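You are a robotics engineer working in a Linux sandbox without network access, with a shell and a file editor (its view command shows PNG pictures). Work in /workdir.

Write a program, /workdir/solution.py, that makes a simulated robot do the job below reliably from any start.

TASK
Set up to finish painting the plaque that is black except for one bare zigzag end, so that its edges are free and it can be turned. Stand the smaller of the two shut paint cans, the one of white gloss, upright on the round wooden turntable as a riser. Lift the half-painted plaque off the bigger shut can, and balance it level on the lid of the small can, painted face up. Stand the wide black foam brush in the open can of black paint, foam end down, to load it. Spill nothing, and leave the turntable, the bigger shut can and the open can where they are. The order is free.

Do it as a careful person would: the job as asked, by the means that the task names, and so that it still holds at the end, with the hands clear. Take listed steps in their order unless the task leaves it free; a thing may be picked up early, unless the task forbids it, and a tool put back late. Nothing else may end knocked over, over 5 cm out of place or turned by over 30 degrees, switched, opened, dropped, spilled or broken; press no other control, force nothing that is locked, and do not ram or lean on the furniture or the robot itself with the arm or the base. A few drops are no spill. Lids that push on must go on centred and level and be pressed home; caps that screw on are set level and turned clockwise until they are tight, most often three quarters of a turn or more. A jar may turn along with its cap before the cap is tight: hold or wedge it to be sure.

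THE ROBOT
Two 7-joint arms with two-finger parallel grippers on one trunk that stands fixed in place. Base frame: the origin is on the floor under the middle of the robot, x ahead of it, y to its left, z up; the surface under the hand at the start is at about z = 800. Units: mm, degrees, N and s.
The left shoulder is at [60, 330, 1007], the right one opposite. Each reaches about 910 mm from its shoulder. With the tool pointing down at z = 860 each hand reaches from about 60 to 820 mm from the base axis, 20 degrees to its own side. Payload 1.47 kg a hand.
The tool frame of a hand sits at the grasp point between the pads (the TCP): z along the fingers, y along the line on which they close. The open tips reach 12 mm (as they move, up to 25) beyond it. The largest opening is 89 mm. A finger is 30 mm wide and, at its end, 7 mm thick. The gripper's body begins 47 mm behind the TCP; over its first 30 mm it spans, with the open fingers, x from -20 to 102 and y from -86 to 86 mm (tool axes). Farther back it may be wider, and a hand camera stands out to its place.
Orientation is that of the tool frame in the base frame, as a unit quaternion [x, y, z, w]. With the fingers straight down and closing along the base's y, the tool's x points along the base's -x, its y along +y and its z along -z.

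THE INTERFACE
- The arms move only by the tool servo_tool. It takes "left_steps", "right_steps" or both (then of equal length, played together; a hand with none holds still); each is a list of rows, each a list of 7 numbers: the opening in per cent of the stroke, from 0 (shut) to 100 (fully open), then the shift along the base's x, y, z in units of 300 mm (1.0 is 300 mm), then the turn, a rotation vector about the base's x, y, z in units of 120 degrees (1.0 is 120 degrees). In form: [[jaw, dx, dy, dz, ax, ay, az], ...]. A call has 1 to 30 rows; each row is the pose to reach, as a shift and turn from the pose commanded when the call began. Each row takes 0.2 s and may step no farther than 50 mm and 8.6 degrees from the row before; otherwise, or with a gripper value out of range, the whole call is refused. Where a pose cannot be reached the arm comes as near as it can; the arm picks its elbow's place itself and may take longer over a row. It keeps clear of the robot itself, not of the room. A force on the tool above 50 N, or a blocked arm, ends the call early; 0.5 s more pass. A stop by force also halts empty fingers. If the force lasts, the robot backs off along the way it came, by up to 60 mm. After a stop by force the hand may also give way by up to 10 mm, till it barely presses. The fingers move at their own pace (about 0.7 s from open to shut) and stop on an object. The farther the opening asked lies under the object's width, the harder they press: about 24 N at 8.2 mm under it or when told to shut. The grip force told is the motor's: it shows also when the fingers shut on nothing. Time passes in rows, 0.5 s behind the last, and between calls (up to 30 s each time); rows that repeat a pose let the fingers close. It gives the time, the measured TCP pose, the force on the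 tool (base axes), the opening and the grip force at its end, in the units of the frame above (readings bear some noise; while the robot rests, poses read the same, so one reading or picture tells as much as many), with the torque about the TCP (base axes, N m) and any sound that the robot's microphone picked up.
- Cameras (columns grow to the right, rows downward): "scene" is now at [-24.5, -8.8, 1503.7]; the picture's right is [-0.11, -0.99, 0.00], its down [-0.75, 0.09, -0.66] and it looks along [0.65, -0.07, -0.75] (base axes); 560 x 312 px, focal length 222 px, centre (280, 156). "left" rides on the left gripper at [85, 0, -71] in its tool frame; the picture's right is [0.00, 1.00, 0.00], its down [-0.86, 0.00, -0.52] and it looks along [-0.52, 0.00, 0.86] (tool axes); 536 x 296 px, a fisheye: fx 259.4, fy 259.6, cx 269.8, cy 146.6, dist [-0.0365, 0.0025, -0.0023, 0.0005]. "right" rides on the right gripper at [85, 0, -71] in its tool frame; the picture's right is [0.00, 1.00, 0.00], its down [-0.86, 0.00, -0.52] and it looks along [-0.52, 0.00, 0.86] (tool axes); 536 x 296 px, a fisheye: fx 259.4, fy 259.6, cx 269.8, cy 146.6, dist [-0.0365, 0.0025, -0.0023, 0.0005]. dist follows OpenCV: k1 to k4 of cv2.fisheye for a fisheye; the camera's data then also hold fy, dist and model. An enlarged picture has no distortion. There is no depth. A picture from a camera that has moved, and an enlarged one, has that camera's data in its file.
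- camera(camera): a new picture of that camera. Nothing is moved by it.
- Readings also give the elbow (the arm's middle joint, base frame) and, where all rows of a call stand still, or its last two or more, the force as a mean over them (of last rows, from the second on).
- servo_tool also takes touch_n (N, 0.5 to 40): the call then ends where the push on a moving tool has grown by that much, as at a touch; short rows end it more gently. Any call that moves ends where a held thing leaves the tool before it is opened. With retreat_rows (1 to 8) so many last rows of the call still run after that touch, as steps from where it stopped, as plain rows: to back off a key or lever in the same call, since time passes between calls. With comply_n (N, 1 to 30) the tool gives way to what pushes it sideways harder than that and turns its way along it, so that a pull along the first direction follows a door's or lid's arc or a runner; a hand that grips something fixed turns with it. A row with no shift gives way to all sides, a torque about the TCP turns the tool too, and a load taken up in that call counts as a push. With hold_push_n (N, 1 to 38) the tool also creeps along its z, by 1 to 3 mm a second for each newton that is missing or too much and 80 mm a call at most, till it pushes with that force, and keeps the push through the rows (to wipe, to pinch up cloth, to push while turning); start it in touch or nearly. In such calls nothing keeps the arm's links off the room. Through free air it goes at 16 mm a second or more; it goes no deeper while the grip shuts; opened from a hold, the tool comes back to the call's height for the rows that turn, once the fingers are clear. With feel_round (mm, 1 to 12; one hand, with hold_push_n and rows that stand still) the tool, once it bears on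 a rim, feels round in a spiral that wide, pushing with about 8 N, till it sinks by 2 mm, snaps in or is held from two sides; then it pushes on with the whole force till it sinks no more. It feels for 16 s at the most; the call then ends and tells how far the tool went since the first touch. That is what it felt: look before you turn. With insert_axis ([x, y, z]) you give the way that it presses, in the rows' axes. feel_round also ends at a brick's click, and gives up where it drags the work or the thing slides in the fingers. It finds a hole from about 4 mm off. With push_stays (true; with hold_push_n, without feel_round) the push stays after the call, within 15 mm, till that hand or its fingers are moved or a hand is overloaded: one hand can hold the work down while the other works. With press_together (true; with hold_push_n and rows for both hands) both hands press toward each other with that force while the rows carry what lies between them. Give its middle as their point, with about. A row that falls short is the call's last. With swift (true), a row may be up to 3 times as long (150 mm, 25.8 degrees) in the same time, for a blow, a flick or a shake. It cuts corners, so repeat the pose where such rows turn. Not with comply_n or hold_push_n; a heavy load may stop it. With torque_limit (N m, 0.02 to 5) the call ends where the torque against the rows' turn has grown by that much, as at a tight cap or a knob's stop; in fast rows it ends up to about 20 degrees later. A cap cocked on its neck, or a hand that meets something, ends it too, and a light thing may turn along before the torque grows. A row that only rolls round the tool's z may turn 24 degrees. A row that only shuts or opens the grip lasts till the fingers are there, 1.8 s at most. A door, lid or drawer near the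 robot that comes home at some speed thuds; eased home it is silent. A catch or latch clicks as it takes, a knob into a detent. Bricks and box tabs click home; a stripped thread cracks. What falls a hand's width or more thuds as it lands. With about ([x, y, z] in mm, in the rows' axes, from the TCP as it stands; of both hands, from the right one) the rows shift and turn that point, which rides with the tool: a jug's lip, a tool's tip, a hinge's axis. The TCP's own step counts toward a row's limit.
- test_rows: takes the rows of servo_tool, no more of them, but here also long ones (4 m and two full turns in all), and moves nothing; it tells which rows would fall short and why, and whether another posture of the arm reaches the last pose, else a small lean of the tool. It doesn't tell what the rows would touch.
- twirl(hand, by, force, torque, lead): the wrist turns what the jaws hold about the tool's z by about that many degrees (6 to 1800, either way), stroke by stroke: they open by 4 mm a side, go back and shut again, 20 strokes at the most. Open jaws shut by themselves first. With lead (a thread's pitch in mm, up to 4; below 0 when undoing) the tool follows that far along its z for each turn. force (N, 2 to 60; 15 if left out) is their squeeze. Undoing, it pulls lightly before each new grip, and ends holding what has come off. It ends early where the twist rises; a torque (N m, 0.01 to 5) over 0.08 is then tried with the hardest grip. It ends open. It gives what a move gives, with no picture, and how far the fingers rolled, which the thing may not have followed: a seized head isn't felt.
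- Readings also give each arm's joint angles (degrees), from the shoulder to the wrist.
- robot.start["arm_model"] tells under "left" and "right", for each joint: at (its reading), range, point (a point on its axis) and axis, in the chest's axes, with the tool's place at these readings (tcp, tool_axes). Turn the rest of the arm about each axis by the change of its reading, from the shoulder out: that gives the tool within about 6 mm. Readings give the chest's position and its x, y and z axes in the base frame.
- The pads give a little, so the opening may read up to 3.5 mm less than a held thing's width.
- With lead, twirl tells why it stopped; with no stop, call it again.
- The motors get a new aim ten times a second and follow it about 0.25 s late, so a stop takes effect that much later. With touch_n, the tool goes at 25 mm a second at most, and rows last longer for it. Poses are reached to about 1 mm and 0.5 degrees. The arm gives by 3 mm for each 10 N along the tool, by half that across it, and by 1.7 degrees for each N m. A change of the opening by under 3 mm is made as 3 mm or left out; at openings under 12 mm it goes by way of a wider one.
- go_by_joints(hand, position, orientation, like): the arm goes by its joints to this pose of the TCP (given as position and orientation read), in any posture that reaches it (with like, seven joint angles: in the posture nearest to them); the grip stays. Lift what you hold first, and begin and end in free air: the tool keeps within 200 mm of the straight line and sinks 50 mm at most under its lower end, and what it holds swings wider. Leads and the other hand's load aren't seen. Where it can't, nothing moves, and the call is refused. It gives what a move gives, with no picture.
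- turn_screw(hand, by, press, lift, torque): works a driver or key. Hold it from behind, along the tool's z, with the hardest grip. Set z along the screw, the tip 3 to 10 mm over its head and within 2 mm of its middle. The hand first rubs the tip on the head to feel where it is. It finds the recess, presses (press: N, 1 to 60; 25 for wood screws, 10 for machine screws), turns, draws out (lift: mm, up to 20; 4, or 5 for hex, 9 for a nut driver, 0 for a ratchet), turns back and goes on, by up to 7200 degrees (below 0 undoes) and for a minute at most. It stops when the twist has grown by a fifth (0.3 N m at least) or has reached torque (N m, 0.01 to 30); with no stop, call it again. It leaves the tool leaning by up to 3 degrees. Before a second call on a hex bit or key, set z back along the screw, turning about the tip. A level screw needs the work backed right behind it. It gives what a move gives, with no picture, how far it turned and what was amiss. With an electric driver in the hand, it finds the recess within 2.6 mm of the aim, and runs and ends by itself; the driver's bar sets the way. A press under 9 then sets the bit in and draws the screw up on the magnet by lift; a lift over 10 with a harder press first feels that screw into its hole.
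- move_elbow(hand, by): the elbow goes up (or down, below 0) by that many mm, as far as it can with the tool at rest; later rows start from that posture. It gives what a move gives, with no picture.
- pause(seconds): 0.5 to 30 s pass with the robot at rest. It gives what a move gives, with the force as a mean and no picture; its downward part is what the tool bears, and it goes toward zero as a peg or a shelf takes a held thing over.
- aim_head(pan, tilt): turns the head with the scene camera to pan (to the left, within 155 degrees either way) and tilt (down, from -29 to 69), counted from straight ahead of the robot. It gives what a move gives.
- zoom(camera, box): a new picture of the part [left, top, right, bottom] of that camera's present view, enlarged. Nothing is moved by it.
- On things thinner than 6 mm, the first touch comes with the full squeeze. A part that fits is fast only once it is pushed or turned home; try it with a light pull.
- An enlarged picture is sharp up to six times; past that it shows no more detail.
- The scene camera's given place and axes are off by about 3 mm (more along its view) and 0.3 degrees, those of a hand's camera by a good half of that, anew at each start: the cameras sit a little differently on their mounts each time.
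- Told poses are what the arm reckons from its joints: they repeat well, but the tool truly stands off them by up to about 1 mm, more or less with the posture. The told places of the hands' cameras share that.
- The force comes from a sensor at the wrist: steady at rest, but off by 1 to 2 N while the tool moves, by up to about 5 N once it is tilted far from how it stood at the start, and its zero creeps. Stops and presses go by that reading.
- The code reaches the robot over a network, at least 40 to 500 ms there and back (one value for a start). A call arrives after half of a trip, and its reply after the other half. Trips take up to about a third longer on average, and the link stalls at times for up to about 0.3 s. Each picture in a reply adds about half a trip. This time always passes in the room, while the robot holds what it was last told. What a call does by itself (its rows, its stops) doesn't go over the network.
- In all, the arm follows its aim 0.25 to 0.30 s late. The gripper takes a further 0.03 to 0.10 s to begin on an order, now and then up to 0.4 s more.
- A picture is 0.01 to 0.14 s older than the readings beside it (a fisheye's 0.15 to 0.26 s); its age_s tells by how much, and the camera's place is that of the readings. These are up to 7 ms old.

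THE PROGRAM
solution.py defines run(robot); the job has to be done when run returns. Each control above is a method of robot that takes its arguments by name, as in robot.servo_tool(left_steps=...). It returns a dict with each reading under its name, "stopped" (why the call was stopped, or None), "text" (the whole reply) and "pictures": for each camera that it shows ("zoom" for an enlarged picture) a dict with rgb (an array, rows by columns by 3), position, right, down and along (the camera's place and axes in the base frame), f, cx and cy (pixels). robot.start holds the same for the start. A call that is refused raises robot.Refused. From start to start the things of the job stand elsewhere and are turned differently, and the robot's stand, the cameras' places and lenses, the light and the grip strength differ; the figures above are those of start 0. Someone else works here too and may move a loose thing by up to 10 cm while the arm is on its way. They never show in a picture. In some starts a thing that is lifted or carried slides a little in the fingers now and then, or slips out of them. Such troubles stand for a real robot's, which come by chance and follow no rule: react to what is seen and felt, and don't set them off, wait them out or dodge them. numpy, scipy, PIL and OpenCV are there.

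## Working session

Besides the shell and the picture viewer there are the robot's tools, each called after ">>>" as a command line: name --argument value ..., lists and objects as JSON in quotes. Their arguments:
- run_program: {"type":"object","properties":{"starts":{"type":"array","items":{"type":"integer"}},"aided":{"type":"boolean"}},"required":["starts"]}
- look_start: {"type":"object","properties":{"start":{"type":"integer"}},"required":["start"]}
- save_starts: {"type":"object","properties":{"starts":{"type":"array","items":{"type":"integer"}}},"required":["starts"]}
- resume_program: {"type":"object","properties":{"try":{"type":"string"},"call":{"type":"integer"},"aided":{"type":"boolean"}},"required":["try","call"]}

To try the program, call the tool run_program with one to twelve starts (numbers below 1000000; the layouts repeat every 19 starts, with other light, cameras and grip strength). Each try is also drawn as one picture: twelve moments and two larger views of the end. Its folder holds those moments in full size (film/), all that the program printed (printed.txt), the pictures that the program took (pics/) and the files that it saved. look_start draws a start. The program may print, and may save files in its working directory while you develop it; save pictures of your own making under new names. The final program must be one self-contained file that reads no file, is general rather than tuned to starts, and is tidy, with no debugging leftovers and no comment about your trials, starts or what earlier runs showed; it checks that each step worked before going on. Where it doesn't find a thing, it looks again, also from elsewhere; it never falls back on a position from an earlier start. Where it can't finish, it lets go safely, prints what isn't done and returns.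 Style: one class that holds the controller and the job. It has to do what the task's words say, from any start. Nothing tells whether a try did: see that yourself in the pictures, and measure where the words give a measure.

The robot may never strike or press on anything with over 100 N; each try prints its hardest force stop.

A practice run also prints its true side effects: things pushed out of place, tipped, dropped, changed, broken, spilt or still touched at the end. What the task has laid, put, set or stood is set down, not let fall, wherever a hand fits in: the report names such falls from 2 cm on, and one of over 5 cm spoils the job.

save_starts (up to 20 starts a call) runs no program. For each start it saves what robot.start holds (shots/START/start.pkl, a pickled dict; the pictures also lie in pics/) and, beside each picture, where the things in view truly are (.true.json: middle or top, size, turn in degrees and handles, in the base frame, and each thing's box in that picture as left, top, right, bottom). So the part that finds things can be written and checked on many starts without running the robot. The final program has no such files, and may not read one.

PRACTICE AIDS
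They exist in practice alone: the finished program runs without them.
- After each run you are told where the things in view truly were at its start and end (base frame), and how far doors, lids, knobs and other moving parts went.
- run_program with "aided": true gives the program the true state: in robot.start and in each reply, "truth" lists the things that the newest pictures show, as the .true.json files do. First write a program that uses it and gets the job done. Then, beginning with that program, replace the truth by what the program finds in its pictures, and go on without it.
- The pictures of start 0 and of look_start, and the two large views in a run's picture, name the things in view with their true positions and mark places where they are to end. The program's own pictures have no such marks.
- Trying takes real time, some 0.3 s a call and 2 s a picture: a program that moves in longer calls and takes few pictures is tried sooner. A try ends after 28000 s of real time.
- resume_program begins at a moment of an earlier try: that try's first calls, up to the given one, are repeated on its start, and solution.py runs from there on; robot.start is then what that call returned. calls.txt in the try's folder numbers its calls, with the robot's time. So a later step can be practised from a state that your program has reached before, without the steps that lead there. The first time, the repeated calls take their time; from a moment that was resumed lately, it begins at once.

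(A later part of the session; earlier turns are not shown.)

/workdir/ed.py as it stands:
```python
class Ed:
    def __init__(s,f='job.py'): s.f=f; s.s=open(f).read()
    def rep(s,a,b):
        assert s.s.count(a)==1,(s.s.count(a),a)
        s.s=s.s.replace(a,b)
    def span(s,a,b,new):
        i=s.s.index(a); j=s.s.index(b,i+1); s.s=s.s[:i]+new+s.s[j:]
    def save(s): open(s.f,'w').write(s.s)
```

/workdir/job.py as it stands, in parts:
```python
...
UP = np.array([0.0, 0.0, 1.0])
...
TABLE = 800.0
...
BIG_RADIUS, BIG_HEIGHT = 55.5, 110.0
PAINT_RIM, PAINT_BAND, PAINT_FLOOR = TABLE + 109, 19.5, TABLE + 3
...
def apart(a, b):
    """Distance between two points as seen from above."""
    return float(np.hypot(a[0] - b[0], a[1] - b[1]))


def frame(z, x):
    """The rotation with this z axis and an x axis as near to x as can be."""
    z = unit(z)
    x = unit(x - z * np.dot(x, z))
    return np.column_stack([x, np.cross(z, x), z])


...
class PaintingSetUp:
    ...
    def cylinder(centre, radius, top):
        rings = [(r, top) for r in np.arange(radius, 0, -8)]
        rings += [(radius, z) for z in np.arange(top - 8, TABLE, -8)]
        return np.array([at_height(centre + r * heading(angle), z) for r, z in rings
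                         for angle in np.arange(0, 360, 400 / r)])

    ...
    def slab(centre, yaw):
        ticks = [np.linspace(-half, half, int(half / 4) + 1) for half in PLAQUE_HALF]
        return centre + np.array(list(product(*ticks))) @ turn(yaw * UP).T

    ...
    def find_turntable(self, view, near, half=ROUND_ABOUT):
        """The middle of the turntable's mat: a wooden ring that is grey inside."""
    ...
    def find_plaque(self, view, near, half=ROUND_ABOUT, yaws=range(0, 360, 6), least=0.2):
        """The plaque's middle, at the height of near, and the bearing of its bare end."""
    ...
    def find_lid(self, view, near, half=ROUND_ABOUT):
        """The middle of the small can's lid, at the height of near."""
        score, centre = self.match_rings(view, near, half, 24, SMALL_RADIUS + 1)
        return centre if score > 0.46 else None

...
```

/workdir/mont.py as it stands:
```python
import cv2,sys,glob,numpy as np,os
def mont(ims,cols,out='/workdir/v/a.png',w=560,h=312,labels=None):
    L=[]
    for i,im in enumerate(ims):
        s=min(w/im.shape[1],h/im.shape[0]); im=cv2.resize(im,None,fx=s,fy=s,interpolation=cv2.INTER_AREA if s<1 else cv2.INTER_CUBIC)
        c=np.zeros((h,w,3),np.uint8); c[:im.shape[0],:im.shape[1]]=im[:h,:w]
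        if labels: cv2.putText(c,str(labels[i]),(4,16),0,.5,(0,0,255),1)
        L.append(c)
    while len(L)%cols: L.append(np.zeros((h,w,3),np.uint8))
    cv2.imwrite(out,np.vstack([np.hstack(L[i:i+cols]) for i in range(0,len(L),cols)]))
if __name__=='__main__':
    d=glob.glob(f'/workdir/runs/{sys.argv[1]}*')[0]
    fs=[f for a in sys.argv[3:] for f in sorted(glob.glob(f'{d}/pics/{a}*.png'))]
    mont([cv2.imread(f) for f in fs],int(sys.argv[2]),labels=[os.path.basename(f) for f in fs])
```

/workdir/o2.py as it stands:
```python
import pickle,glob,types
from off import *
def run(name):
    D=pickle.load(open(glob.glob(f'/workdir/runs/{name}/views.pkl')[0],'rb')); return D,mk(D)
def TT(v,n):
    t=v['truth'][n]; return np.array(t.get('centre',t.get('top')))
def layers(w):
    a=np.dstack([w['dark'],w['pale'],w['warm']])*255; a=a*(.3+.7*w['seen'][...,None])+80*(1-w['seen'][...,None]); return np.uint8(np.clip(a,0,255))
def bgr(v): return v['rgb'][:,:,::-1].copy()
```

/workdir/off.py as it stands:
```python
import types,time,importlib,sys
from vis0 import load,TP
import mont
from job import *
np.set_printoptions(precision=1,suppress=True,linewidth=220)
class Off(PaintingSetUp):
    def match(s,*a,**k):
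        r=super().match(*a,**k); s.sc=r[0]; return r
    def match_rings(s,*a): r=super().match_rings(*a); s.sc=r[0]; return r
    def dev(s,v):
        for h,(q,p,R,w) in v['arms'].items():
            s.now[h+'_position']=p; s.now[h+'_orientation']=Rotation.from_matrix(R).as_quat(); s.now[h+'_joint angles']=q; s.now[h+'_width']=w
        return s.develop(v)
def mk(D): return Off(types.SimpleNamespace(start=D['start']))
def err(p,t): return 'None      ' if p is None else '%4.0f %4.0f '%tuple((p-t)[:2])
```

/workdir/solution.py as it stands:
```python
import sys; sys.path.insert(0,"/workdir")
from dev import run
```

>>> run_program --starts '[24,35,38,39,40,41,42,44,45,46,47,48]' --aided true

```text
start 24: the program ran to its end; ended at 202 s after 136 calls; force stops 0; side effects: none; picture: runs/016_start24/film.png
truly, at the start (base frame, mm): white enamel can middle [266.0, -267.0, 836.0], turned 81.0 degrees; turntable top [584.0, -239.0, 857.0], turned -90.0 degrees; half-painted plaque middle [330.0, 20.0, 921.0], turned -90.0 degrees; white enamel can lid middle [266.0, -267.0, 872.0], turned 81.0 degrees; wide foam brush middle [685.0, 185.0, 808.0], turned 61.0 degrees; black enamel can middle [813.0, 186.0, 854.0], turned -127.0 degrees; varnish can middle [330.0, 20.0, 854.0], turned -90.0 degrees; turntable tray middle [584.0, -239.0, 851.0], turned to -0.0 degrees (shut 0.0, open 360.0)
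truly, at the end (base frame, mm): white enamel can middle [588.0, -238.0, 893.0], turned 93.0 degrees; turntable top [584.0, -239.0, 857.0], turned -90.0 degrees; half-painted plaque middle [590.0, -234.0, 942.0], turned -90.0 degrees; wide foam brush middle [848.0, 181.0, 904.0], turned 170.0 degrees; black enamel can middle [813.0, 186.0, 854.0], turned -127.0 degrees; lid middle [550.0, 730.0, 1035.0], turned -50.0 degrees; paint can key middle [350.0, 548.0, 803.0], turned -90.0 degrees; stir stick middle [260.0, 550.0, 802.0], turned -90.0 degrees; narrow foam brush middle [525.0, 529.0, 919.0], turned 90.0 degrees; spirits bottle middle [550.0, 730.0, 921.0], turned -50.0 degrees; brush pot middle [525.0, 565.0, 852.0], turned -90.0 degrees; sanding block middle [300.0, -900.0, 815.0], turned -90.0 degrees; bare plaque middle [535.0, -720.0, 809.0], turned -88.0 degrees
truly, parts that move: turntable tray turns from 0 (shut) to 360 (open) degrees: -0 at the start, -0 to 0.6 on the way, 0.5 at the end; middle table drawer slides from 0 (shut) to 320 (open) mm: 0 at the start, 0 to 0 on the way, 0 at the end; left table drawer slides from 0 (shut) to 320 (open) mm: 0 at the start, 0 to 0 on the way, 0 at the end; right table drawer slides from 0 (shut) to 320 (open) mm: 0 at the start, 0 to 0 on the way, 0 at the end

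start 35: the program ran to its end; ended at 202 s after 136 calls; force stops 0; side effects: none; picture: runs/016_start35/film.png
truly, at the start (base frame, mm): white enamel can middle [359.0, -493.0, 836.0], turned 108.0 degrees; turntable top [584.0, -239.0, 857.0], turned -90.0 degrees; half-painted plaque middle [330.0, 20.0, 921.0], turned -90.0 degrees; white enamel can lid middle [359.0, -493.0, 872.0], turned 108.0 degrees; wide foam brush middle [634.0, 138.0, 808.0], turned 25.0 degrees; black enamel can middle [866.0, 185.0, 854.0], turned -152.0 degrees; varnish can middle [330.0, 20.0, 854.0], turned -90.0 degrees; middle table drawer middle [411.0, -100.0, 701.0], slid to 0.0 (shut 0.0, open 320.0); turntable tray middle [584.0, -239.0, 851.0], turned to -0.0 degrees (shut 0.0, open 360.0); wide foam brush head middle [710.0, 173.0, 811.0]; painting turntable middle [584.0, -239.0, 819.0], turned -90.0 degrees
truly, at the end (base frame, mm): white enamel can middle [589.0, -236.0, 893.0], turned 108.0 degrees; turntable top [584.0, -239.0, 857.0], turned -90.0 degrees; half-painted plaque middle [588.0, -231.0, 942.0], turned -90.0 degrees; wide foam brush middle [901.0, 179.0, 905.0], turned 170.0 degrees; black enamel can middle [866.0, 185.0, 854.0], turned -152.0 degrees; lid middle [550.0, 730.0, 1035.0], turned -50.0 degrees; paint can key middle [350.0, 548.0, 803.0], turned -90.0 degrees; stir stick middle [260.0, 550.0, 802.0], turned -90.0 degrees; narrow foam brush middle [525.0, 529.0, 919.0], turned 90.0 degrees; spirits bottle middle [550.0, 730.0, 921.0], turned -50.0 degrees; brush pot middle [525.0, 565.0, 852.0], turned -90.0 degrees; sanding block middle [300.0, -900.0, 815.0], turned -90.0 degrees; bare plaque middle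 [535.0, -720.0, 809.0], turned -88.0 degrees
truly, parts that move: middle table drawer slides from 0 (shut) to 320 (open) mm: 0 at the start, 0 to 0 on the way, 0 at the end; turntable tray turns from 0 (shut) to 360 (open) degrees: -0 at the start, -0 to 0.6 on the way, 0.5 at the end; left table drawer slides from 0 (shut) to 320 (open) mm: 0 at the start, 0 to 0 on the way, 0 at the end; right table drawer slides from 0 (shut) to 320 (open) mm: 0 at the start, 0 to 0 on the way, 0 at the end

start 38: the program ran to its end; ended at 209 s after 136 calls; force stops 0; side effects: none; picture: runs/016_start38/film.png
truly, at the start (base frame, mm): white enamel can middle [345.0, -580.0, 836.0], turned 34.0 degrees; turntable top [634.0, -239.0, 857.0], turned -90.0 degrees; half-painted plaque middle [380.0, 20.0, 921.0], turned -90.0 degrees; white enamel can lid middle [345.0, -580.0, 872.0], turned 34.0 degrees; wide foam brush middle [634.0, 52.0, 809.0], turned -82.0 degrees; black enamel can middle [841.0, 406.0, 854.0], turned 153.0 degrees; varnish can middle [380.0, 20.0, 854.0], turned -90.0 degrees; wide foam brush head middle [646.0, -31.0, 812.0]; turntable tray middle [634.0, -239.0, 851.0], turned to 0.1 degrees (shut 0.0, open 360.0); middle table drawer middle [461.0, -100.0, 701.0], slid to 0.0 (shut 0.0, open 320.0)
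truly, at the end (base frame, mm): white enamel can middle [641.0, -236.0, 893.0], turned 34.0 degrees; turntable top [634.0, -239.0, 857.0], turned -90.0 degrees; half-painted plaque middle [640.0, -231.0, 942.0], turned -90.0 degrees; wide foam brush middle [877.0, 407.0, 905.0], turned -176.0 degrees; black enamel can middle [841.0, 406.0, 854.0], turned 153.0 degrees; lid middle [600.0, 730.0, 1035.0], turned -50.0 degrees; stir stick middle [310.0, 550.0, 802.0], turned -90.0 degrees; paint can key middle [400.0, 548.0, 803.0], turned -90.0 degrees; narrow foam brush middle [575.0, 529.0, 919.0], turned 90.0 degrees; spirits bottle middle [600.0, 730.0, 921.0], turned -50.0 degrees; sanding block middle [350.0, -900.0, 815.0], turned -90.0 degrees; brush pot middle [575.0, 565.0, 852.0], turned -90.0 degrees; bare plaque middle [585.0, -720.0, 809.0], turned -88.0 degrees
truly, parts that move: turntable tray turns from 0 (shut) to 360 (open) degrees: 0.1 at the start, 0.1 to 0.3 on the way, 0.2 at the end; middle table drawer slides from 0 (shut) to 320 (open) mm: 0 at the start, 0 to 0 on the way, 0 at the end; left table drawer slides from 0 (shut) to 320 (open) mm: 0 at the start, 0 to 0 on the way, 0 at the end; desk fan speed dial turns from 0 (shut) to 120 (open) degrees: 0 at the start, 0 to 0 on the way, 0 at the end; desk fan vanes turns from 0 (shut) to 180 (open) degrees: 0 at the start, 0 to 0 on the way, 0 at the end; right table drawer slides from 0 (shut) to 320 (open) mm: 0 at the start, 0 to 0 on the way, 0 at the end

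start 39: the program ran to its end; ended at 225 s after 141 calls; force stops 0; side effects: none; picture: runs/016_start39/film.png
truly, at the start (base frame, mm): white enamel can middle [227.0, -456.0, 836.0], turned -53.0 degrees; turntable top [584.0, -289.0, 857.0], turned -90.0 degrees; half-painted plaque middle [330.0, -30.0, 921.0], turned -90.0 degrees; white enamel can lid middle [227.0, -456.0, 872.0], turned -53.0 degrees; wide foam brush middle [491.0, 300.0, 808.0], turned 145.0 degrees; black enamel can middle [843.0, 359.0, 854.0], turned 147.0 degrees; varnish can middle [330.0, -30.0, 854.0], turned -90.0 degrees; wide foam brush head middle [423.0, 348.0, 811.0]; turntable tray middle [584.0, -289.0, 851.0], turned to -0.0 degrees (shut 0.0, open 360.0)
truly, at the end (base frame, mm): white enamel can middle [590.0, -284.0, 893.0], turned -53.0 degrees; turntable top [584.0, -289.0, 857.0], turned -90.0 degrees; half-painted plaque middle [589.0, -281.0, 942.0], turned -90.0 degrees; wide foam brush middle [879.0, 358.0, 905.0], turned -180.0 degrees; black enamel can middle [843.0, 359.0, 854.0], turned 147.0 degrees; lid middle [550.0, 680.0, 1035.0], turned -50.0 degrees; spirits bottle middle [550.0, 680.0, 921.0], turned -50.0 degrees; paint can key middle [350.0, 498.0, 803.0], turned -90.0 degrees; stir stick middle [260.0, 500.0, 802.0], turned -90.0 degrees; narrow foam brush middle [525.0, 479.0, 919.0], turned 90.0 degrees; brush pot middle [525.0, 515.0, 852.0], turned -90.0 degrees; bare plaque middle [535.0, -770.0, 809.0], turned -88.0 degrees; sanding block middle [300.0, -950.0, 815.0], turned -90.0 degrees
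truly, parts that move: turntable tray turns from 0 (shut) to 360 (open) degrees: -0 at the start, -0.4 to -0 on the way, -0.2 at the end; left table drawer slides from 0 (shut) to 320 (open) mm: 0 at the start, 0 to 0 on the way, 0 at the end; desk fan vanes turns from 0 (shut) to 180 (open) degrees: 0 at the start, 0 to 0 on the way, 0 at the end; desk fan speed dial turns from 0 (shut) to 120 (open) degrees: 0 at the start, 0 to 0 on the way, 0 at the end; right table drawer slides from 0 (shut) to 320 (open) mm: 0 at the start, 0 to 0 on the way, 0 at the end; middle table drawer slides from 0 (shut) to 320 (open) mm: 0 at the start, 0 to 0 on the way, 0 at the end

start 40: the program ran to its end; ended at 208 s after 138 calls; force stops 0; side effects: none; picture: runs/016_start40/film.png
truly, at the start (base frame, mm): white enamel can middle [375.0, -234.0, 836.0], turned -35.0 degrees; turntable top [584.0, -189.0, 857.0], turned -90.0 degrees; half-painted plaque middle [330.0, 70.0, 921.0], turned -90.0 degrees; white enamel can lid middle [375.0, -234.0, 872.0], turned -35.0 degrees; wide foam brush middle [536.0, 49.0, 808.0], turned -47.0 degrees; black enamel can middle [782.0, 161.0, 854.0], turned 116.0 degrees; varnish can middle [330.0, 70.0, 854.0], turned -90.0 degrees; turntable tray middle [584.0, -189.0, 851.0], turned to -0.0 degrees (shut 0.0, open 360.0); wide foam brush head middle [593.0, -12.0, 811.0]
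truly, at the end (base frame, mm): white enamel can middle [585.0, -190.0, 893.0], turned -35.0 degrees; turntable top [584.0, -189.0, 857.0], turned -90.0 degrees; half-painted plaque middle [584.0, -182.0, 942.0], turned -90.0 degrees; white enamel can lid middle [585.0, -190.0, 929.0], turned -35.0 degrees; wide foam brush middle [818.0, 153.0, 905.0], turned 165.0 degrees; black enamel can middle [782.0, 161.0, 854.0], turned 116.0 degrees; lid middle [550.0, 780.0, 1035.0], turned -50.0 degrees; stir stick middle [260.0, 600.0, 802.0], turned -90.0 degrees; paint can key middle [350.0, 598.0, 803.0], turned -90.0 degrees; narrow foam brush middle [525.0, 579.0, 919.0], turned 90.0 degrees; sanding block middle [300.0, -850.0, 815.0], turned -90.0 degrees; spirits bottle middle [550.0, 780.0, 921.0], turned -50.0 degrees; brush pot middle [525.0, 615.0, 852.0], turned -90.0 degrees; bare plaque middle [535.0, -670.0, 809.0], turned -88.0 degrees; rinsing tub middle [575.0, 495.0, 847.0], turned -90.0 degrees
truly, parts that move: turntable tray turns from 0 (shut) to 360 (open) degrees: -0 at the start, -0 to 0.2 on the way, 0.2 at the end; left table drawer slides from 0 (shut) to 320 (open) mm: 0 at the start, 0 to 0 on the way, 0 at the end; middle table drawer slides from 0 (shut) to 320 (open) mm: 0 at the start, 0 to 0 on the way, 0 at the end

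start 41: the program ran to its end; ended at 231 s after 146 calls; force stops 0; side effects: none; picture: runs/016_start41/film.png
truly, at the start (base frame, mm): white enamel can middle [345.0, -597.0, 836.0], turned 24.0 degrees; turntable top [584.0, -239.0, 857.0], turned -90.0 degrees; half-painted plaque middle [330.0, 20.0, 921.0], turned -90.0 degrees; white enamel can lid middle [345.0, -597.0, 872.0], turned 24.0 degrees; wide foam brush middle [628.0, 224.0, 808.0], turned 154.0 degrees; black enamel can middle [844.0, 356.0, 854.0], turned 35.0 degrees; varnish can middle [330.0, 20.0, 854.0], turned -90.0 degrees; turntable tray middle [584.0, -239.0, 851.0], turned to -0.0 degrees (shut 0.0, open 360.0)
truly, at the end (base frame, mm): white enamel can middle [590.0, -236.0, 893.0], turned 19.0 degrees; turntable top [584.0, -239.0, 857.0], turned -91.0 degrees; half-painted plaque middle [590.0, -232.0, 942.0], turned -90.0 degrees; wide foam brush middle [880.0, 357.0, 905.0], turned -178.0 degrees; black enamel can middle [844.0, 356.0, 854.0], turned 35.0 degrees; lid middle [550.0, 730.0, 1035.0], turned -50.0 degrees; paint can key middle [350.0, 548.0, 803.0], turned -90.0 degrees; stir stick middle [260.0, 550.0, 802.0], turned -90.0 degrees; narrow foam brush middle [525.0, 529.0, 919.0], turned 90.0 degrees; spirits bottle middle [550.0, 730.0, 921.0], turned -50.0 degrees; brush pot middle [525.0, 565.0, 852.0], turned -90.0 degrees; sanding block middle [300.0, -900.0, 815.0], turned -90.0 degrees; bare plaque middle [535.0, -720.0, 809.0], turned -88.0 degrees
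truly, parts that move: turntable tray turns from 0 (shut) to 360 (open) degrees: -0 at the start, -0.8 to -0 on the way, -0.8 at the end; left table drawer slides from 0 (shut) to 320 (open) mm: 0 at the start, 0 to 0 on the way, 0 at the end; middle table drawer slides from 0 (shut) to 320 (open) mm: 0 at the start, 0 to 0 on the way, 0 at the end; desk fan vanes turns from 0 (shut) to 180 (open) degrees: 0 at the start, 0 to 0 on the way, 0 at the end; desk fan speed dial turns from 0 (shut) to 120 (open) degrees: 0 at the start, 0 to 0 on the way, 0 at the end; right table drawer slides from 0 (shut) to 320 (open) mm: 0 at the start, 0 to 0 on the way, 0 at the end

start 42: the program ran to its end; ended at 210 s after 140 calls; force stops 0; side effects: none; picture: runs/016_start42/film.png
truly, at the start (base frame, mm): white enamel can middle [259.0, -469.0, 836.0], turned 118.0 degrees; turntable top [584.0, -189.0, 857.0], turned -90.0 degrees; half-painted plaque middle [330.0, 70.0, 921.0], turned -90.0 degrees; white enamel can lid middle [259.0, -469.0, 872.0], turned 118.0 degrees; wide foam brush middle [538.0, 336.0, 808.0], turned 10.0 degrees; black enamel can middle [726.0, 395.0, 854.0], turned 176.0 degrees; varnish can middle [330.0, 70.0, 854.0], turned -90.0 degrees; turntable tray middle [584.0, -189.0, 851.0], turned to -0.0 degrees (shut 0.0, open 360.0)
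truly, at the end (base frame, mm): white enamel can middle [594.0, -186.0, 893.0], turned 117.0 degrees; turntable top [584.0, -189.0, 857.0], turned -90.0 degrees; half-painted plaque middle [595.0, -180.0, 942.0], turned -90.0 degrees; wide foam brush middle [762.0, 397.0, 905.0], turned -175.0 degrees; black enamel can middle [726.0, 395.0, 854.0], turned 176.0 degrees; lid middle [550.0, 780.0, 1035.0], turned -50.0 degrees; stir stick middle [260.0, 600.0, 802.0], turned -90.0 degrees; paint can key middle [350.0, 598.0, 803.0], turned -90.0 degrees; narrow foam brush middle [525.0, 579.0, 919.0], turned 90.0 degrees; sanding block middle [300.0, -850.0, 815.0], turned -90.0 degrees; spirits bottle middle [550.0, 780.0, 921.0], turned -50.0 degrees; brush pot middle [525.0, 615.0, 852.0], turned -90.0 degrees; bare plaque middle [535.0, -670.0, 809.0], turned -88.0 degrees; rinsing tub middle [575.0, 495.0, 847.0], turned -90.0 degrees
truly, parts that move: turntable tray turns from 0 (shut) to 360 (open) degrees: -0 at the start, -0.1 to -0 on the way, -0.1 at the end; left table drawer slides from 0 (shut) to 320 (open) mm: 0 at the start, 0 to 0 on the way, 0 at the end; middle table drawer slides from 0 (shut) to 320 (open) mm: 0 at the start, 0 to 0 on the way, 0 at the end

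start 44: the program ran to its end; ended at 601 s after 390 calls; force stops 0; side effects: none; picture: runs/016_start44/film.png
truly, at the start (base frame, mm): white enamel can middle [237.0, -579.0, 836.0], turned 94.0 degrees; turntable top [584.0, -239.0, 857.0], turned -90.0 degrees; half-painted plaque middle [330.0, 20.0, 921.0], turned -90.0 degrees; white enamel can lid middle [237.0, -579.0, 872.0], turned 94.0 degrees; wide foam brush middle [544.0, 42.0, 808.0], turned 28.0 degrees; black enamel can middle [716.0, 347.0, 854.0], turned 111.0 degrees; varnish can middle [330.0, 20.0, 854.0], turned -90.0 degrees; wide foam brush head middle [618.0, 81.0, 811.0]; turntable tray middle [584.0, -239.0, 851.0], turned to -0.0 degrees (shut 0.0, open 360.0)
truly, at the end (base frame, mm): white enamel can middle [591.0, -239.0, 893.0], turned 94.0 degrees; turntable top [584.0, -239.0, 857.0], turned -91.0 degrees; half-painted plaque middle [591.0, -236.0, 942.0], turned -90.0 degrees; wide foam brush middle [752.0, 351.0, 905.0], turned -176.0 degrees; black enamel can middle [716.0, 347.0, 854.0], turned 111.0 degrees; paint can key middle [350.0, 548.0, 803.0], turned -90.0 degrees; stir stick middle [260.0, 550.0, 802.0], turned -90.0 degrees; narrow foam brush middle [525.0, 529.0, 919.0], turned 90.0 degrees; spirits bottle middle [550.0, 730.0, 921.0], turned -50.0 degrees; brush pot middle [525.0, 565.0, 852.0], turned -90.0 degrees; sanding block middle [300.0, -900.0, 815.0], turned -90.0 degrees; bare plaque middle [535.0, -720.0, 809.0], turned -88.0 degrees
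truly, parts that move: turntable tray turns from 0 (shut) to 360 (open) degrees: -0 at the start, -0.6 to -0 on the way, -0.6 at the end; left table drawer slides from 0 (shut) to 320 (open) mm: 0 at the start, 0 to 0 on the way, 0 at the end; middle table drawer slides from 0 (shut) to 320 (open) mm: 0 at the start, 0 to 0 on the way, 0 at the end; right table drawer slides from 0 (shut) to 320 (open) mm: 0 at the start, 0 to 0 on the way, 0 at the end
load_brush: the brush has moved
load_brush: the brush has moved
load_brush: the brush has moved
load_brush: the brush has moved
load_brush: the brush has moved
load_brush: the brush has moved
load_brush: the brush has moved
load_brush: the brush has moved
[374] servo_tool slid brush [-24.   0.  17.] [-26.   0.  12.] 83

start 45: the program ran to its end; ended at 260 s after 171 calls; force stops 0; side effects: none; picture: runs/016_start45/film.png
truly, at the start (base frame, mm): white enamel can middle [350.0, -238.0, 836.0], turned 53.0 degrees; turntable top [634.0, -289.0, 857.0], turned -90.0 degrees; half-painted plaque middle [380.0, -30.0, 921.0], turned -90.0 degrees; white enamel can lid middle [350.0, -238.0, 872.0], turned 53.0 degrees; wide foam brush middle [616.0, 237.0, 808.0], turned 57.0 degrees; black enamel can middle [832.0, 166.0, 854.0], turned -107.0 degrees; varnish can middle [380.0, -30.0, 854.0], turned -90.0 degrees
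truly, at the end (base frame, mm): white enamel can middle [638.0, -285.0, 893.0], turned 53.0 degrees; turntable top [634.0, -289.0, 857.0], turned -89.0 degrees; half-painted plaque middle [638.0, -279.0, 942.0], turned -90.0 degrees; wide foam brush middle [866.0, 161.0, 902.0], turned 169.0 degrees; black enamel can middle [832.0, 166.0, 854.0], turned -107.0 degrees; lid middle [600.0, 680.0, 1035.0], turned -50.0 degrees; stir stick middle [310.0, 500.0, 802.0], turned -90.0 degrees; paint can key middle [400.0, 498.0, 803.0], turned -90.0 degrees; spirits bottle middle [600.0, 680.0, 921.0], turned -50.0 degrees; narrow foam brush middle [575.0, 479.0, 919.0], turned 90.0 degrees; brush pot middle [575.0, 515.0, 852.0], turned -90.0 degrees; sanding block middle [350.0, -950.0, 815.0], turned -90.0 degrees
truly, parts that move: turntable tray turns from 0 (shut) to 360 (open) degrees: -0 at the start, -0 to 1.2 on the way, 1.1 at the end; left table drawer slides from 0 (shut) to 320 (open) mm: 0 at the start, 0 to 0 on the way, 0 at the end; middle table drawer slides from 0 (shut) to 320 (open) mm: 0 at the start, 0 to 0 on the way, 0 at the end; right table drawer slides from 0 (shut) to 320 (open) mm: 0 at the start, 0 to 0 on the way, 0 at the end
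[53] go_by_joints slid brush [-41.   0.  40.] [-39.   0.  43.] 42

start 46: the program ran to its end; ended at 251 s after 145 calls; force stops 0; side effects: none; picture: runs/016_start46/film.png
truly, at the start (base frame, mm): white enamel can middle [282.0, -308.0, 836.0], turned -162.0 degrees; turntable top [584.0, -289.0, 857.0], turned -90.0 degrees; half-painted plaque middle [330.0, -30.0, 921.0], turned -90.0 degrees; white enamel can lid middle [282.0, -308.0, 872.0], turned -162.0 degrees; wide foam brush middle [588.0, -86.0, 822.0], turned -41.0 degrees; black enamel can middle [665.0, 271.0, 854.0], turned -97.0 degrees; varnish can middle [330.0, -30.0, 854.0], turned -90.0 degrees; turntable tray middle [584.0, -289.0, 851.0], turned to 0.0 degrees (shut 0.0, open 360.0)
truly, at the end (base frame, mm): white enamel can middle [588.0, -290.0, 893.0], turned -161.0 degrees; turntable top [584.0, -289.0, 857.0], turned -90.0 degrees; half-painted plaque middle [589.0, -291.0, 942.0], turned -90.0 degrees; white enamel can lid middle [588.0, -290.0, 929.0], turned -161.0 degrees; wide foam brush middle [697.0, 289.0, 905.0], turned -155.0 degrees; black enamel can middle [665.0, 271.0, 854.0], turned -97.0 degrees; lid middle [550.0, 680.0, 1035.0], turned -50.0 degrees; spirits bottle middle [550.0, 680.0, 921.0], turned -50.0 degrees; paint can key middle [350.0, 498.0, 803.0], turned -90.0 degrees; stir stick middle [260.0, 500.0, 802.0], turned -90.0 degrees; narrow foam brush middle [525.0, 479.0, 919.0], turned 90.0 degrees; brush pot middle [525.0, 515.0, 852.0], turned -90.0 degrees; bare plaque middle [535.0, -770.0, 809.0], turned -88.0 degrees; sanding block middle [300.0, -950.0, 815.0], turned -90.0 degrees
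truly, parts that move: turntable tray turns from 0 (shut) to 360 (open) degrees: 0 at the start, -0.1 to 0 on the way, -0.1 at the end; right table drawer slides from 0 (shut) to 320 (open) mm: 0 at the start, 0 to 0 on the way, 0 at the end; left table drawer slides from 0 (shut) to 320 (open) mm: 0 at the start, 0 to 0 on the way, 0 at the end; middle table drawer slides from 0 (shut) to 320 (open) mm: 0 at the start, 0 to 0 on the way, 0 at the end
[71] servo_tool moved brush [688.0, 268.0, 913.0] [697. 289. 905.] -155.0 53

start 47: the program ran to its end; ended at 384 s after 267 calls; force stops 0; side effects: none; picture: runs/016_start47/film.png
truly, at the start (base frame, mm): white enamel can middle [310.0, -218.0, 836.0], turned -87.0 degrees; turntable top [584.0, -289.0, 857.0], turned -90.0 degrees; half-painted plaque middle [330.0, -30.0, 921.0], turned -90.0 degrees; white enamel can lid middle [310.0, -218.0, 872.0], turned -87.0 degrees; wide foam brush middle [508.0, 26.0, 808.0], turned 31.0 degrees; black enamel can middle [860.0, 275.0, 854.0], turned -54.0 degrees; varnish can middle [330.0, -30.0, 854.0], turned -90.0 degrees; wide foam brush head middle [579.0, 69.0, 811.0]; turntable tray middle [584.0, -289.0, 851.0], turned to -0.0 degrees (shut 0.0, open 360.0)
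truly, at the end (base frame, mm): white enamel can middle [592.0, -290.0, 893.0], turned -88.0 degrees; turntable top [584.0, -289.0, 857.0], turned -91.0 degrees; half-painted plaque middle [592.0, -286.0, 942.0], turned -90.0 degrees; wide foam brush middle [895.0, 277.0, 903.0], turned -172.0 degrees; black enamel can middle [860.0, 275.0, 854.0], turned -54.0 degrees; spirits bottle middle [550.0, 680.0, 921.0], turned -50.0 degrees; paint can key middle [350.0, 498.0, 803.0], turned -90.0 degrees; stir stick middle [260.0, 500.0, 802.0], turned -90.0 degrees; narrow foam brush middle [525.0, 479.0, 919.0], turned 90.0 degrees; brush pot middle [525.0, 515.0, 852.0], turned -90.0 degrees; bare plaque middle [535.0, -770.0, 809.0], turned -88.0 degrees; sanding block middle [300.0, -950.0, 815.0], turned -90.0 degrees
truly, parts that move: turntable tray turns from 0 (shut) to 360 (open) degrees: -0 at the start, -0.6 to -0 on the way, -0.6 at the end; right table drawer slides from 0 (shut) to 320 (open) mm: 0 at the start, 0 to 0 on the way, 0 at the end; middle table drawer slides from 0 (shut) to 320 (open) mm: 0 at the start, 0 to 0 on the way, 0 at the end; left table drawer slides from 0 (shut) to 320 (open) mm: 0 at the start, 0 to 0 on the way, 0 at the end; desk fan vanes turns from 0 (shut) to 180 (open) degrees: 0 at the start, 0 to 0 on the way, 0 at the end; desk fan speed dial turns from 0 (shut) to 120 (open) degrees: 0 at the start, 0 to 0 on the way, 0 at the end
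load_brush: the brush has moved
load_brush: the brush has moved
load_brush: the brush has moved

start 48: the program ran to its end; ended at 230 s after 137 calls; force stops 0; side effects: none; picture: runs/016_start48/film.png
truly, at the start (base frame, mm): white enamel can middle [243.0, -309.0, 836.0], turned 134.0 degrees; turntable top [584.0, -239.0, 857.0], turned -90.0 degrees; half-painted plaque middle [330.0, 20.0, 921.0], turned -90.0 degrees; white enamel can lid middle [243.0, -309.0, 872.0], turned 134.0 degrees; wide foam brush middle [559.0, 259.0, 808.0], turned 67.0 degrees; black enamel can middle [779.0, 111.0, 854.0], turned -117.0 degrees; varnish can middle [330.0, 20.0, 854.0], turned -90.0 degrees; turntable tray middle [584.0, -239.0, 851.0], turned to -0.0 degrees (shut 0.0, open 360.0)
truly, at the end (base frame, mm): white enamel can middle [585.0, -238.0, 893.0], turned 134.0 degrees; turntable top [584.0, -239.0, 857.0], turned -89.0 degrees; half-painted plaque middle [585.0, -233.0, 942.0], turned -90.0 degrees; wide foam brush middle [814.0, 102.0, 905.0], turned 163.0 degrees; black enamel can middle [779.0, 111.0, 854.0], turned -117.0 degrees; lid middle [550.0, 730.0, 1035.0], turned -50.0 degrees; paint can key middle [350.0, 548.0, 803.0], turned -90.0 degrees; stir stick middle [260.0, 550.0, 802.0], turned -90.0 degrees; narrow foam brush middle [525.0, 529.0, 919.0], turned 90.0 degrees; spirits bottle middle [550.0, 730.0, 921.0], turned -50.0 degrees; brush pot middle [525.0, 565.0, 852.0], turned -90.0 degrees; sanding block middle [300.0, -900.0, 815.0], turned -90.0 degrees; bare plaque middle [535.0, -720.0, 809.0], turned -88.0 degrees
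truly, parts that move: turntable tray turns from 0 (shut) to 360 (open) degrees: -0 at the start, -0 to 0.8 on the way, 0.7 at the end; left table drawer slides from 0 (shut) to 320 (open) mm: 0 at the start, 0 to 0 on the way, 0 at the end; middle table drawer slides from 0 (shut) to 320 (open) mm: 0 at the start, 0 to 0 on the way, 0 at the end; right table drawer slides from 0 (shut) to 320 (open) mm: 0 at the start, 0 to 0 on the way, 0 at the end
```

```bash
cd /workdir && sed -n 6,26p runs/016_start44/log.txt; echo; grep -v "paint\|rings\|lid\|can grasp\|plaque" runs/016_start47/log.txt | head -50; cat > t8.py <<'E'
from o2 import *
import mont,sys
ims=[]
for name in ('016_start44','016_start47'):
    D,b=run(name)
    vs=[v for v in D['V'] if v['by'][-2:]==['take_brush','look_hand']]
    for v in (vs[0],vs[-1]): ims.append(bgr(v)); ims.append(layers(b.dev(v)))
mont.mont(ims,4,w=480,h=265)
E
python t8.py
```

```text
[22 t=27.7] brush along 9 across -8 z 0 yaw -0.5 slope 0.0 0.5
[24 t=31.6] grasp merit 19 reach 152 z [   0.    0. -100.]
[24 t=31.6] grasp merit 15 reach 142 z [-18. -10. -98.]
[24 t=31.6] == load_brush
[26 t=33.0] paint [ 8. -3.] 0.82
[30 t=39.6] rings black enamel can [-1. -0.] 0.72
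[34 t=45.0] brush along 9 across -7 z -0 yaw -0.5 slope 0.0 0.49
[38 t=52.6] brush along -1 across 0 z 0 yaw 0.0 slope 0.0 0.92
[41 t=57.3] brush along -1 across 0 z 0 yaw -0.5 slope 0.0 0.9
[41 t=57.3] measured along -1 across 0 z 0 yaw -0.5 slope 0.0
[41 t=57.3] grasp merit 17 reach 162 z [-18. -10. -98.]
[41 t=57.3] dip (1, 6, array([ -1.,  23.,  -0., 120.,  -0., -53.,  -0.]))
[45 t=63.9] brush along 21 across 0 z -8 yaw -1.0 slope -12.0 0.53
[55 t=78.6] paint [ 8. -3.] 0.83
[55 t=78.6] stands False
[57 t=80.1] paint [ 8. -3.] 0.82
[61 t=85.0] rings black enamel can [-1. -1.] 0.72
[65 t=90.3] brush along 9 across -7 z -0 yaw -0.5 slope 0.0 0.47
[69 t=99.5] brush along -1 across -0 z 0 yaw 0.0 slope 0.0 0.91
[72 t=102.6] brush along -1 across 1 z -0 yaw -0.5 slope 0.0 0.91
[72 t=102.6] measured along -1 across 1 z -0 yaw -0.5 slope 0.0

[9 t=13.8] turntable [6. 2. 0.] 0.57
[22 t=25.2] brush along 5 across 2 z 0 yaw -1.0 slope 0.0 0.31
[24 t=28.8] grasp merit 8 reach 142 z [-18. -10. -98.]
[24 t=28.8] grasp merit 15 reach 142 z [-18. -10. -98.]
[24 t=28.8] == stand_can
[28 t=32.6] turntable [ 3. -1.  0.] 0.6
[69 t=97.2] stopped servo_tool stopped in row 11 (right hand): the force on the tool changed by as mu [331. 256. 922.] [ 586. -291.  903.]
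[70 t=98.6] servo_tool moved can [586.0, -290.0, 894.0] [ 590. -290.  894.] -88.0 1
[88 t=124.4] turntable [6. 1. 0.] 0.64
[107 t=155.3] stopped servo_tool stopped in row 9 (right hand): the force on the tool changed by as muc [ 591. -118.  941.] [ 595. -442.  941.]
[121 t=175.7] == load_brush
[131 t=188.4] brush along 8 across 3 z -0 yaw -0.5 slope 0.0 0.55
[135 t=196.3] brush along -3 across 0 z 0 yaw 0.0 slope 0.0 0.91
[138 t=199.2] brush along -4 across 0 z 0 yaw -0.5 slope 0.0 0.9
[138 t=199.2] measured along -4 across 0 z 0 yaw -0.5 slope 0.0
[138 t=199.2] grasp merit 14 reach 142 z [-18. -11. -98.]
[138 t=199.2] dip (8, 12, array([ 13.,  52.,  -2.,  73.,  33., -38., -25.]))
[142 t=205.2] brush along 18 across 1 z -8 yaw -1.0 slope -12.0 0.53
[152 t=218.4] stands False
[162 t=230.9] brush along 8 across 2 z -0 yaw -0.5 slope 0.0 0.53
[166 t=238.1] brush along -3 across 0 z 0 yaw 0.0 slope 0.0 0.91
[169 t=240.9] brush along -3 across 1 z 0 yaw 0.0 slope 0.0 0.91
[169 t=240.9] measured along -3 across 1 z 0 yaw 0.0 slope 0.0
[169 t=240.9] grasp merit 14 reach 142 z [-18. -11. -98.]
[169 t=240.9] dip (8, 12, array([ 13.,  52.,  -2.,  73.,  33., -39., -25.]))
[173 t=246.9] brush along 17 across 2 z -8 yaw -2.0 slope -12.0 0.53
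[183 t=260.9] stands False
[193 t=272.5] brush along 8 across 3 z -0 yaw -0.5 slope 0.0 0.54
[197 t=280.6] brush along -3 across 1 z 0 yaw 0.5 slope 0.0 0.91
[200 t=283.5] brush along -3 across -0 z -0 yaw -0.5 slope 0.0 0.9
[200 t=283.5] measured along -3 across -0 z -0 yaw -0.5 slope 0.0
[200 t=283.5] grasp merit 14 reach 142 z [-18. -11. -98.]
[200 t=283.5] dip (8, 12, array([ 13.,  52.,  -2.,  73.,  33., -38., -25.]))
[204 t=289.4] brush along 17 across 2 z -8 yaw -1.0 slope -12.0 0.53
[214 t=302.8] stands False
[224 t=313.9] brush along 8 across 3 z -0 yaw -0.5 slope 0.0 0.55
[228 t=322.5] brush along -4 across 0 z 0 yaw 0.5 slope 0.0 0.91
[231 t=325.3] brush along -4 across 1 z 0 yaw -0.5 slope 0.0 0.9
[231 t=325.3] measured along -4 across 1 z 0 yaw -0.5 slope 0.0
[231 t=325.3] grasp merit 13 reach 142 z [-18. -11. -98.]
[231 t=325.3] dip (8, 12, array([ 13.,  52.,  -2.,  73.,  33., -38., -25.]))
[235 t=331.3] brush along 14 across 3 z -8 yaw -1.0 slope -12.0 0.54
[237 t=337.2] stopped servo_tool stopped in row 15 (left hand): the force on the tool changed by as muc [490.  16. 827.] [ 285. -652. 1134.]
[240 t=340.7] dip (8, 12, array([ 13.,  52.,  -2.,  73.,  33., -38., -25.]))
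[250 t=354.2] brush along -0 across 0 z -0 yaw 0.8 slope -77.4 0.52
[250 t=354.2] in hand pitch -11.8 reach 142 centre est [-21.   0.  16.] true [-24.  -0.  16.]
[253 t=365.0] servo_tool moved brush [887.0, 276.0, 911.0] [895. 277. 903.] -172.0 54
[265 t=382.6] stands True
```

View /workdir/v/a.png

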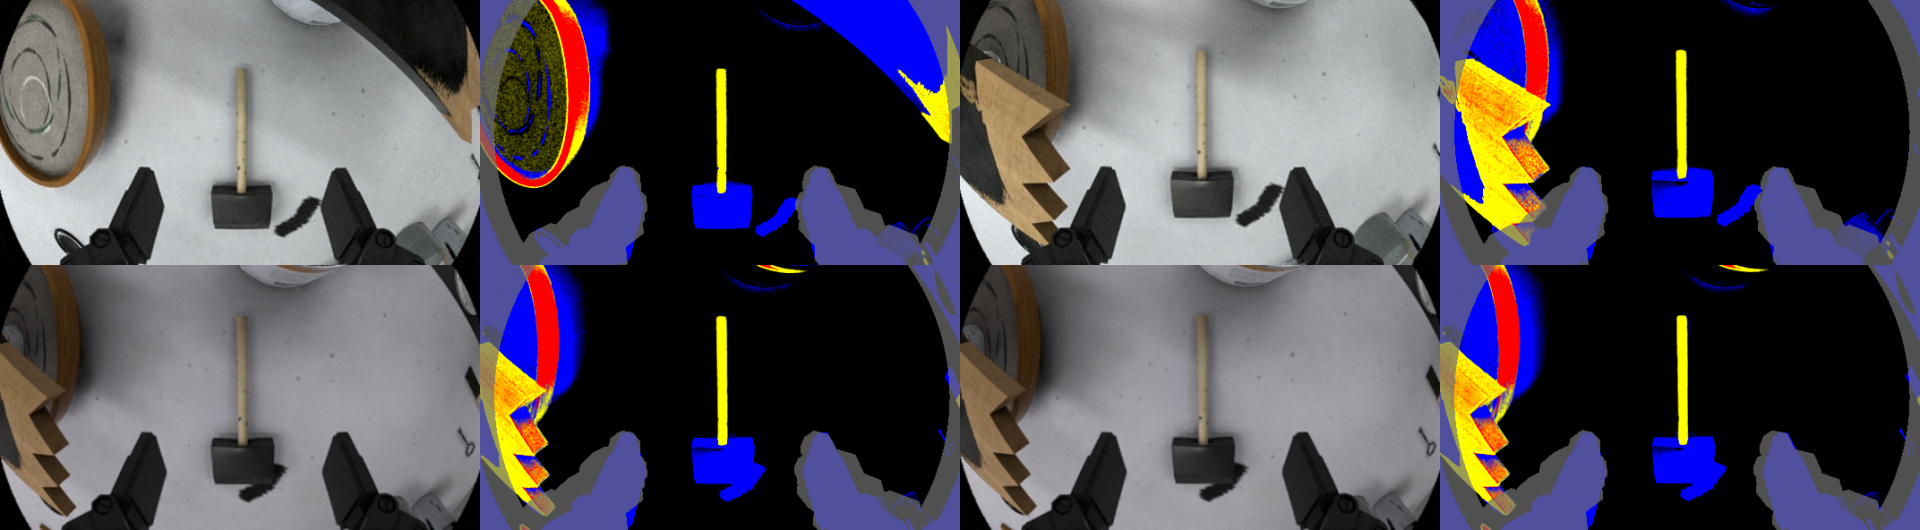

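```bash
cd /workdir && python - <<'E'
from ed import Ed
e=Ed()
e.rep('axes=frame(-axes[:, 2], brush[1]))','axes=frame(UP - brush[1] * brush[1][2], brush[1]))')
e.save()
E
cat > t10.py <<'E'
from o2 import *
import job
from multiprocessing import Pool
def one(f):
    D,b=run(f.split('/')[1]); out={}
    for v in D['V']:
        k=None
        if v['by'][-3:]==['stand_can','look_down','look_hand']: k='hand'
        elif v is D['V'][0]: k='head'
        elif 'can_stands' in v['by']: k='check'
        if k and (k,28) not in out:
            w=b.dev(v); t=TT(v,'turntable')
            for d in (28,24,20,16):
                job.TRAY_DEPTH=d; r=b.find_turntable(w,t+[3,3,0],60); out[k,d]=np.r_[(r-t)[:2],b.sc*100]
        if v['by'][-2:]==['see_plaque','look_head']:
            k=v['by'][-3]; t=TT(v,'half-painted plaque'); w=b.dev(v); r=b.find_plaque(w,t+[3,3,0],130,90+np.arange(-36,37,6),.1)
            if r: out[k,0]=np.r_[(r[0]-t)[:2],b.sc*100]
        if 'can_stands' in v['by']:
            t=TT(v,'white enamel can')+[0,0,38]; r=b.find_lid(b.dev(v),t,80)
            if r is not None: out['lid',0]=np.r_[(r-t)[:2],b.sc*100]
    return out
with Pool(8) as p: R=p.map(one,sorted(glob.glob('runs/01[456]*/views.pkl')))
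for k in sorted({k for r in R for k in r}):
    a=np.array([r[k] for r in R if k in r]); print(k,len(a),a.mean(0),a.std(0),a[:,2].min().round())
E
python t10.py
```

```text
('balance_plaque', 0) 29 [ 2.3 -5.8 20. ] [4.4 3.6 0.6] 18.0
('check', 16) 29 [ 4.9 -2.8 56.4] [4.3 3.5 4.8] 47.0
('check', 20) 29 [ 5.7 -3.1 60.6] [4.3 3.5 4.4] 53.0
('check', 24) 29 [ 6.3 -3.2 61.7] [4.5 3.5 4. ] 54.0
('check', 28) 29 [ 6.4 -3.3 61.5] [4.6 3.5 3.9] 53.0
('hand', 16) 29 [ 2.8  0.2 59.9] [1.8 2.1 6.1] 44.0
('hand', 20) 29 [ 2.9  0.1 60.1] [1.9 2.1 6. ] 45.0
('hand', 24) 29 [ 2.9  0.1 60.2] [1.9 2.1 5.9] 45.0
('hand', 28) 29 [ 2.9  0.1 60.2] [1.9 2.1 5.9] 45.0
('head', 16) 29 [ 4.8 -2.9 54.8] [4.4 3.6 5.1] 43.0
('head', 20) 29 [ 5.7 -3.2 58.9] [4.4 3.6 4.8] 48.0
('head', 24) 29 [ 6.3 -3.3 60.3] [4.6 3.6 4.4] 52.0
('head', 28) 29 [ 6.4 -3.3 60.4] [4.7 3.6 4.3] 52.0
('lid', 0) 29 [ 1.5 -1.  75.1] [4.4 3.4 1.7] 71.0
('plaque_balanced', 0) 29 [ 1.5 -3.9 32.6] [4.4 3.4 1.3] 29.0
('take_plaque', 0) 29 [ 1.9  1.2 45.6] [2.9 3.  1.7] 39.0
```

```bash
cd /workdir && sed -i 's/for d in (28,24,20,16):/for d in (67,70,73,76):/; s/job.TRAY_DEPTH=d;/job.TRAY_RIM=800+d; job.TRAY_DEPTH=d-39;/; s/(k,28)/(k,67)/' t10.py && cat >> t10.py <<'E'
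for k in ('take_plaque','balance_plaque','plaque_balanced'):
    a=np.array([r['lid',0]-r[k,0] for r in R])[:,:2]; print(k,a.mean(0),a.std(0),abs(a).max(0))
E
python t10.py | grep -v "', 0)"
```

```text
('check', 67) 29 [ 6.4 -3.3 61.5] [4.6 3.5 3.9] 53.0
('check', 70) 29 [ 3.2 -2.1 62.4] [4.7 3.6 4.2] 51.0
('check', 73) 29 [-0.2 -0.9 62. ] [4.8 3.6 4.5] 50.0
('check', 76) 29 [-3.6  0.3 60.9] [5.  3.7 4.8] 48.0
('hand', 67) 29 [ 2.9  0.1 60.2] [1.9 2.1 5.9] 45.0
('hand', 70) 29 [ 1.3  0.  62.2] [1.8 2.1 4.7] 51.0
('hand', 73) 29 [-0.3 -0.1 60.4] [1.8 2.  4.6] 45.0
('hand', 76) 29 [-1.9 -0.2 55.5] [1.9 2.1 4.9] 40.0
('head', 67) 29 [ 6.4 -3.3 60.4] [4.7 3.6 4.3] 52.0
('head', 70) 29 [ 3.  -2.1 61.2] [4.8 3.7 4.3] 52.0
('head', 73) 29 [-0.5 -0.8 61.1] [4.9 3.7 4.3] 52.0
('head', 76) 29 [-4.1  0.5 60.7] [5.  3.9 4.2] 51.0
take_plaque [-0.4 -2.2] [1.9 1.8] [4.6 6.5]
balance_plaque [-0.8  4.7] [0.8 1.2] [2.3 7.6]
plaque_balanced [-0.   2.9] [0.7 0.6] [1.7 3.9]
```

```bash
cd /workdir && python - <<'E'
from ed import Ed
e=Ed()
e.rep('133.0, 28.0, TABLE + 57, TABLE + 67','133.0, 32.0, TABLE + 57, TABLE + 71')
e.rep('5 < apart(seen[0], high) < 50','9 < apart(seen[0], high) < 50')
e.save()
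E
grep "moved" runs/01[3-6]*/log.txt | grep -v "brush \[.*9[0-9][0-9]\.0\] \[.* 90[0-9]\.\]" | grep -v "013_start8\|014_start14" | cut -c6-150; grep "slid" runs/016*/log.txt | cut -c6-150
```

```text
013_start14/log.txt:[44 t=77.7] servo_tool moved can [260.0, -455.0, 836.0] [ 264. -455.  836.] -8.0 0
013_start17/log.txt:[37 t=55.5] servo_tool moved can [492.0, -451.0, 836.0] [ 489. -450.  836.] -114.0 0
013_start17/log.txt:[113 t=181.3] refused go_by_joints it found no way there; nothing moved
013_start17/log.txt:[132 t=210.4] servo_tool moved brush [740.0, 376.0, 948.0] [770. 400. 914.] -139.0 67
013_start9/log.txt:[157 t=265.2] refused go_by_joints it found no way there; nothing moved
014_start17/log.txt:[37 t=55.3] servo_tool moved can [492.0, -451.0, 836.0] [ 489. -450.  836.] -114.0 0
014_start8/log.txt:[76 t=125.4] servo_tool moved brush [686.0, 267.0, 919.0] [696. 271. 923.] 163.0 77
014_start8/log.txt:[101 t=165.1] servo_tool moved can [282.0, -308.0, 836.0] [ 284. -310.  836.] -161.0 0
015_start20/log.txt:[99 t=157.4] servo_tool moved can [590.0, -285.0, 893.0] [ 587. -286.  893.] -52.0 0
015_start23/log.txt:[50 t=83.3] servo_tool moved brush [538.0, 335.0, 808.0] [535. 334. 808.] 10.0 2
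015_start23/log.txt:[173 t=304.8] servo_tool moved can [257.0, -470.0, 928.0] [ 344. -432.  836.] 111.0 0
015_start23/log.txt:[197 t=342.7] servo_tool moved can [343.0, -432.0, 836.0] [ 330. -431.  836.] 112.0 0
015_start26/log.txt:[49 t=68.7] servo_tool moved brush [616.0, 237.0, 808.0] [614. 239. 808.] 57.0 2
015_start29/log.txt:[89 t=144.6] servo_tool moved can [243.0, -309.0, 836.0] [ 246. -309.  836.] 134.0 0
015_start32/log.txt:[49 t=79.5] servo_tool moved brush [562.0, 286.0, 808.0] [566. 288. 808.] 108.0 2
016_start39/log.txt:[93 t=146.4] servo_tool moved can [227.0, -456.0, 836.0] [ 230. -456.  837.] -53.0 0
016_start41/log.txt:[99 t=152.2] servo_tool moved can [345.0, -597.0, 836.0] [ 348. -597.  836.] 24.0 0
016_start42/log.txt:[49 t=64.7] servo_tool moved brush [538.0, 336.0, 808.0] [539. 332. 808.] 10.0 2
016_start42/log.txt:[98 t=147.3] servo_tool moved can [589.0, -186.0, 894.0] [ 592. -186.  894.] 118.0 1
016_start42/log.txt:[99 t=148.7] servo_tool moved can [592.0, -186.0, 894.0] [ 595. -186.  893.] 117.0 0
016_start45/log.txt:[113 t=167.5] servo_tool moved can [350.0, -238.0, 836.0] [ 353. -238.  836.] 53.0 0
016_start47/log.txt:[70 t=98.6] servo_tool moved can [586.0, -290.0, 894.0] [ 590. -290.  894.] -88.0 1
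016_start44/log.txt:[374 t=574.5] servo_tool slid brush [-24.   0.  17.] [-26.   0.  12.] 83
016_start45/log.txt:[53 t=72.6] go_by_joints slid brush [-41.   0.  40.] [-39.   0.  43.] 42
```

```bash
cd /workdir && awk 'length>100{print FILENAME":"FNR": "length}' job.py; python -m pyflakes job.py 2>&1 | head; python - <<'E'
import re,ast
s=open('job.py').read(); t=ast.parse(s)
names=[n.id for a in t.body if isinstance(a,ast.Assign) for tg in a.targets for n in ast.walk(tg) if isinstance(n,ast.Name)]
names+=[n.name for n in ast.walk(t) if isinstance(n,ast.FunctionDef)]
print([n for n in names if len(re.findall(r'\b'+n+r'\b',s))<2])
E
grep -n "truth\|open(\|start " job.py
```

```text
job.py:328: 101
python3.13: No module named pyflakes
['__init__']
217:        start = self.joints(hand)
220:            joints = start + (goal - start) * hop / hops
666:            start = at_height(grasp, z)
668:                                 [*start - 5 * UP, SMALL_RADIUS + 8]])
```

```bash
cd /workdir && python - <<'E'
from ed import Ed
e=Ed()
e.rep('''        clouds = [self.slab(*plaque), self.clutter, self.cylinder(self.paint, BIG_RADIUS, PAINT_RIM),
''','''        clouds = [self.slab(*plaque), self.clutter,
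                  self.cylinder(self.paint, BIG_RADIUS, PAINT_RIM),
''')
e.save()
E
cp solution.py stub.py; cp job.py solution.py
```

```text
(no output)
```

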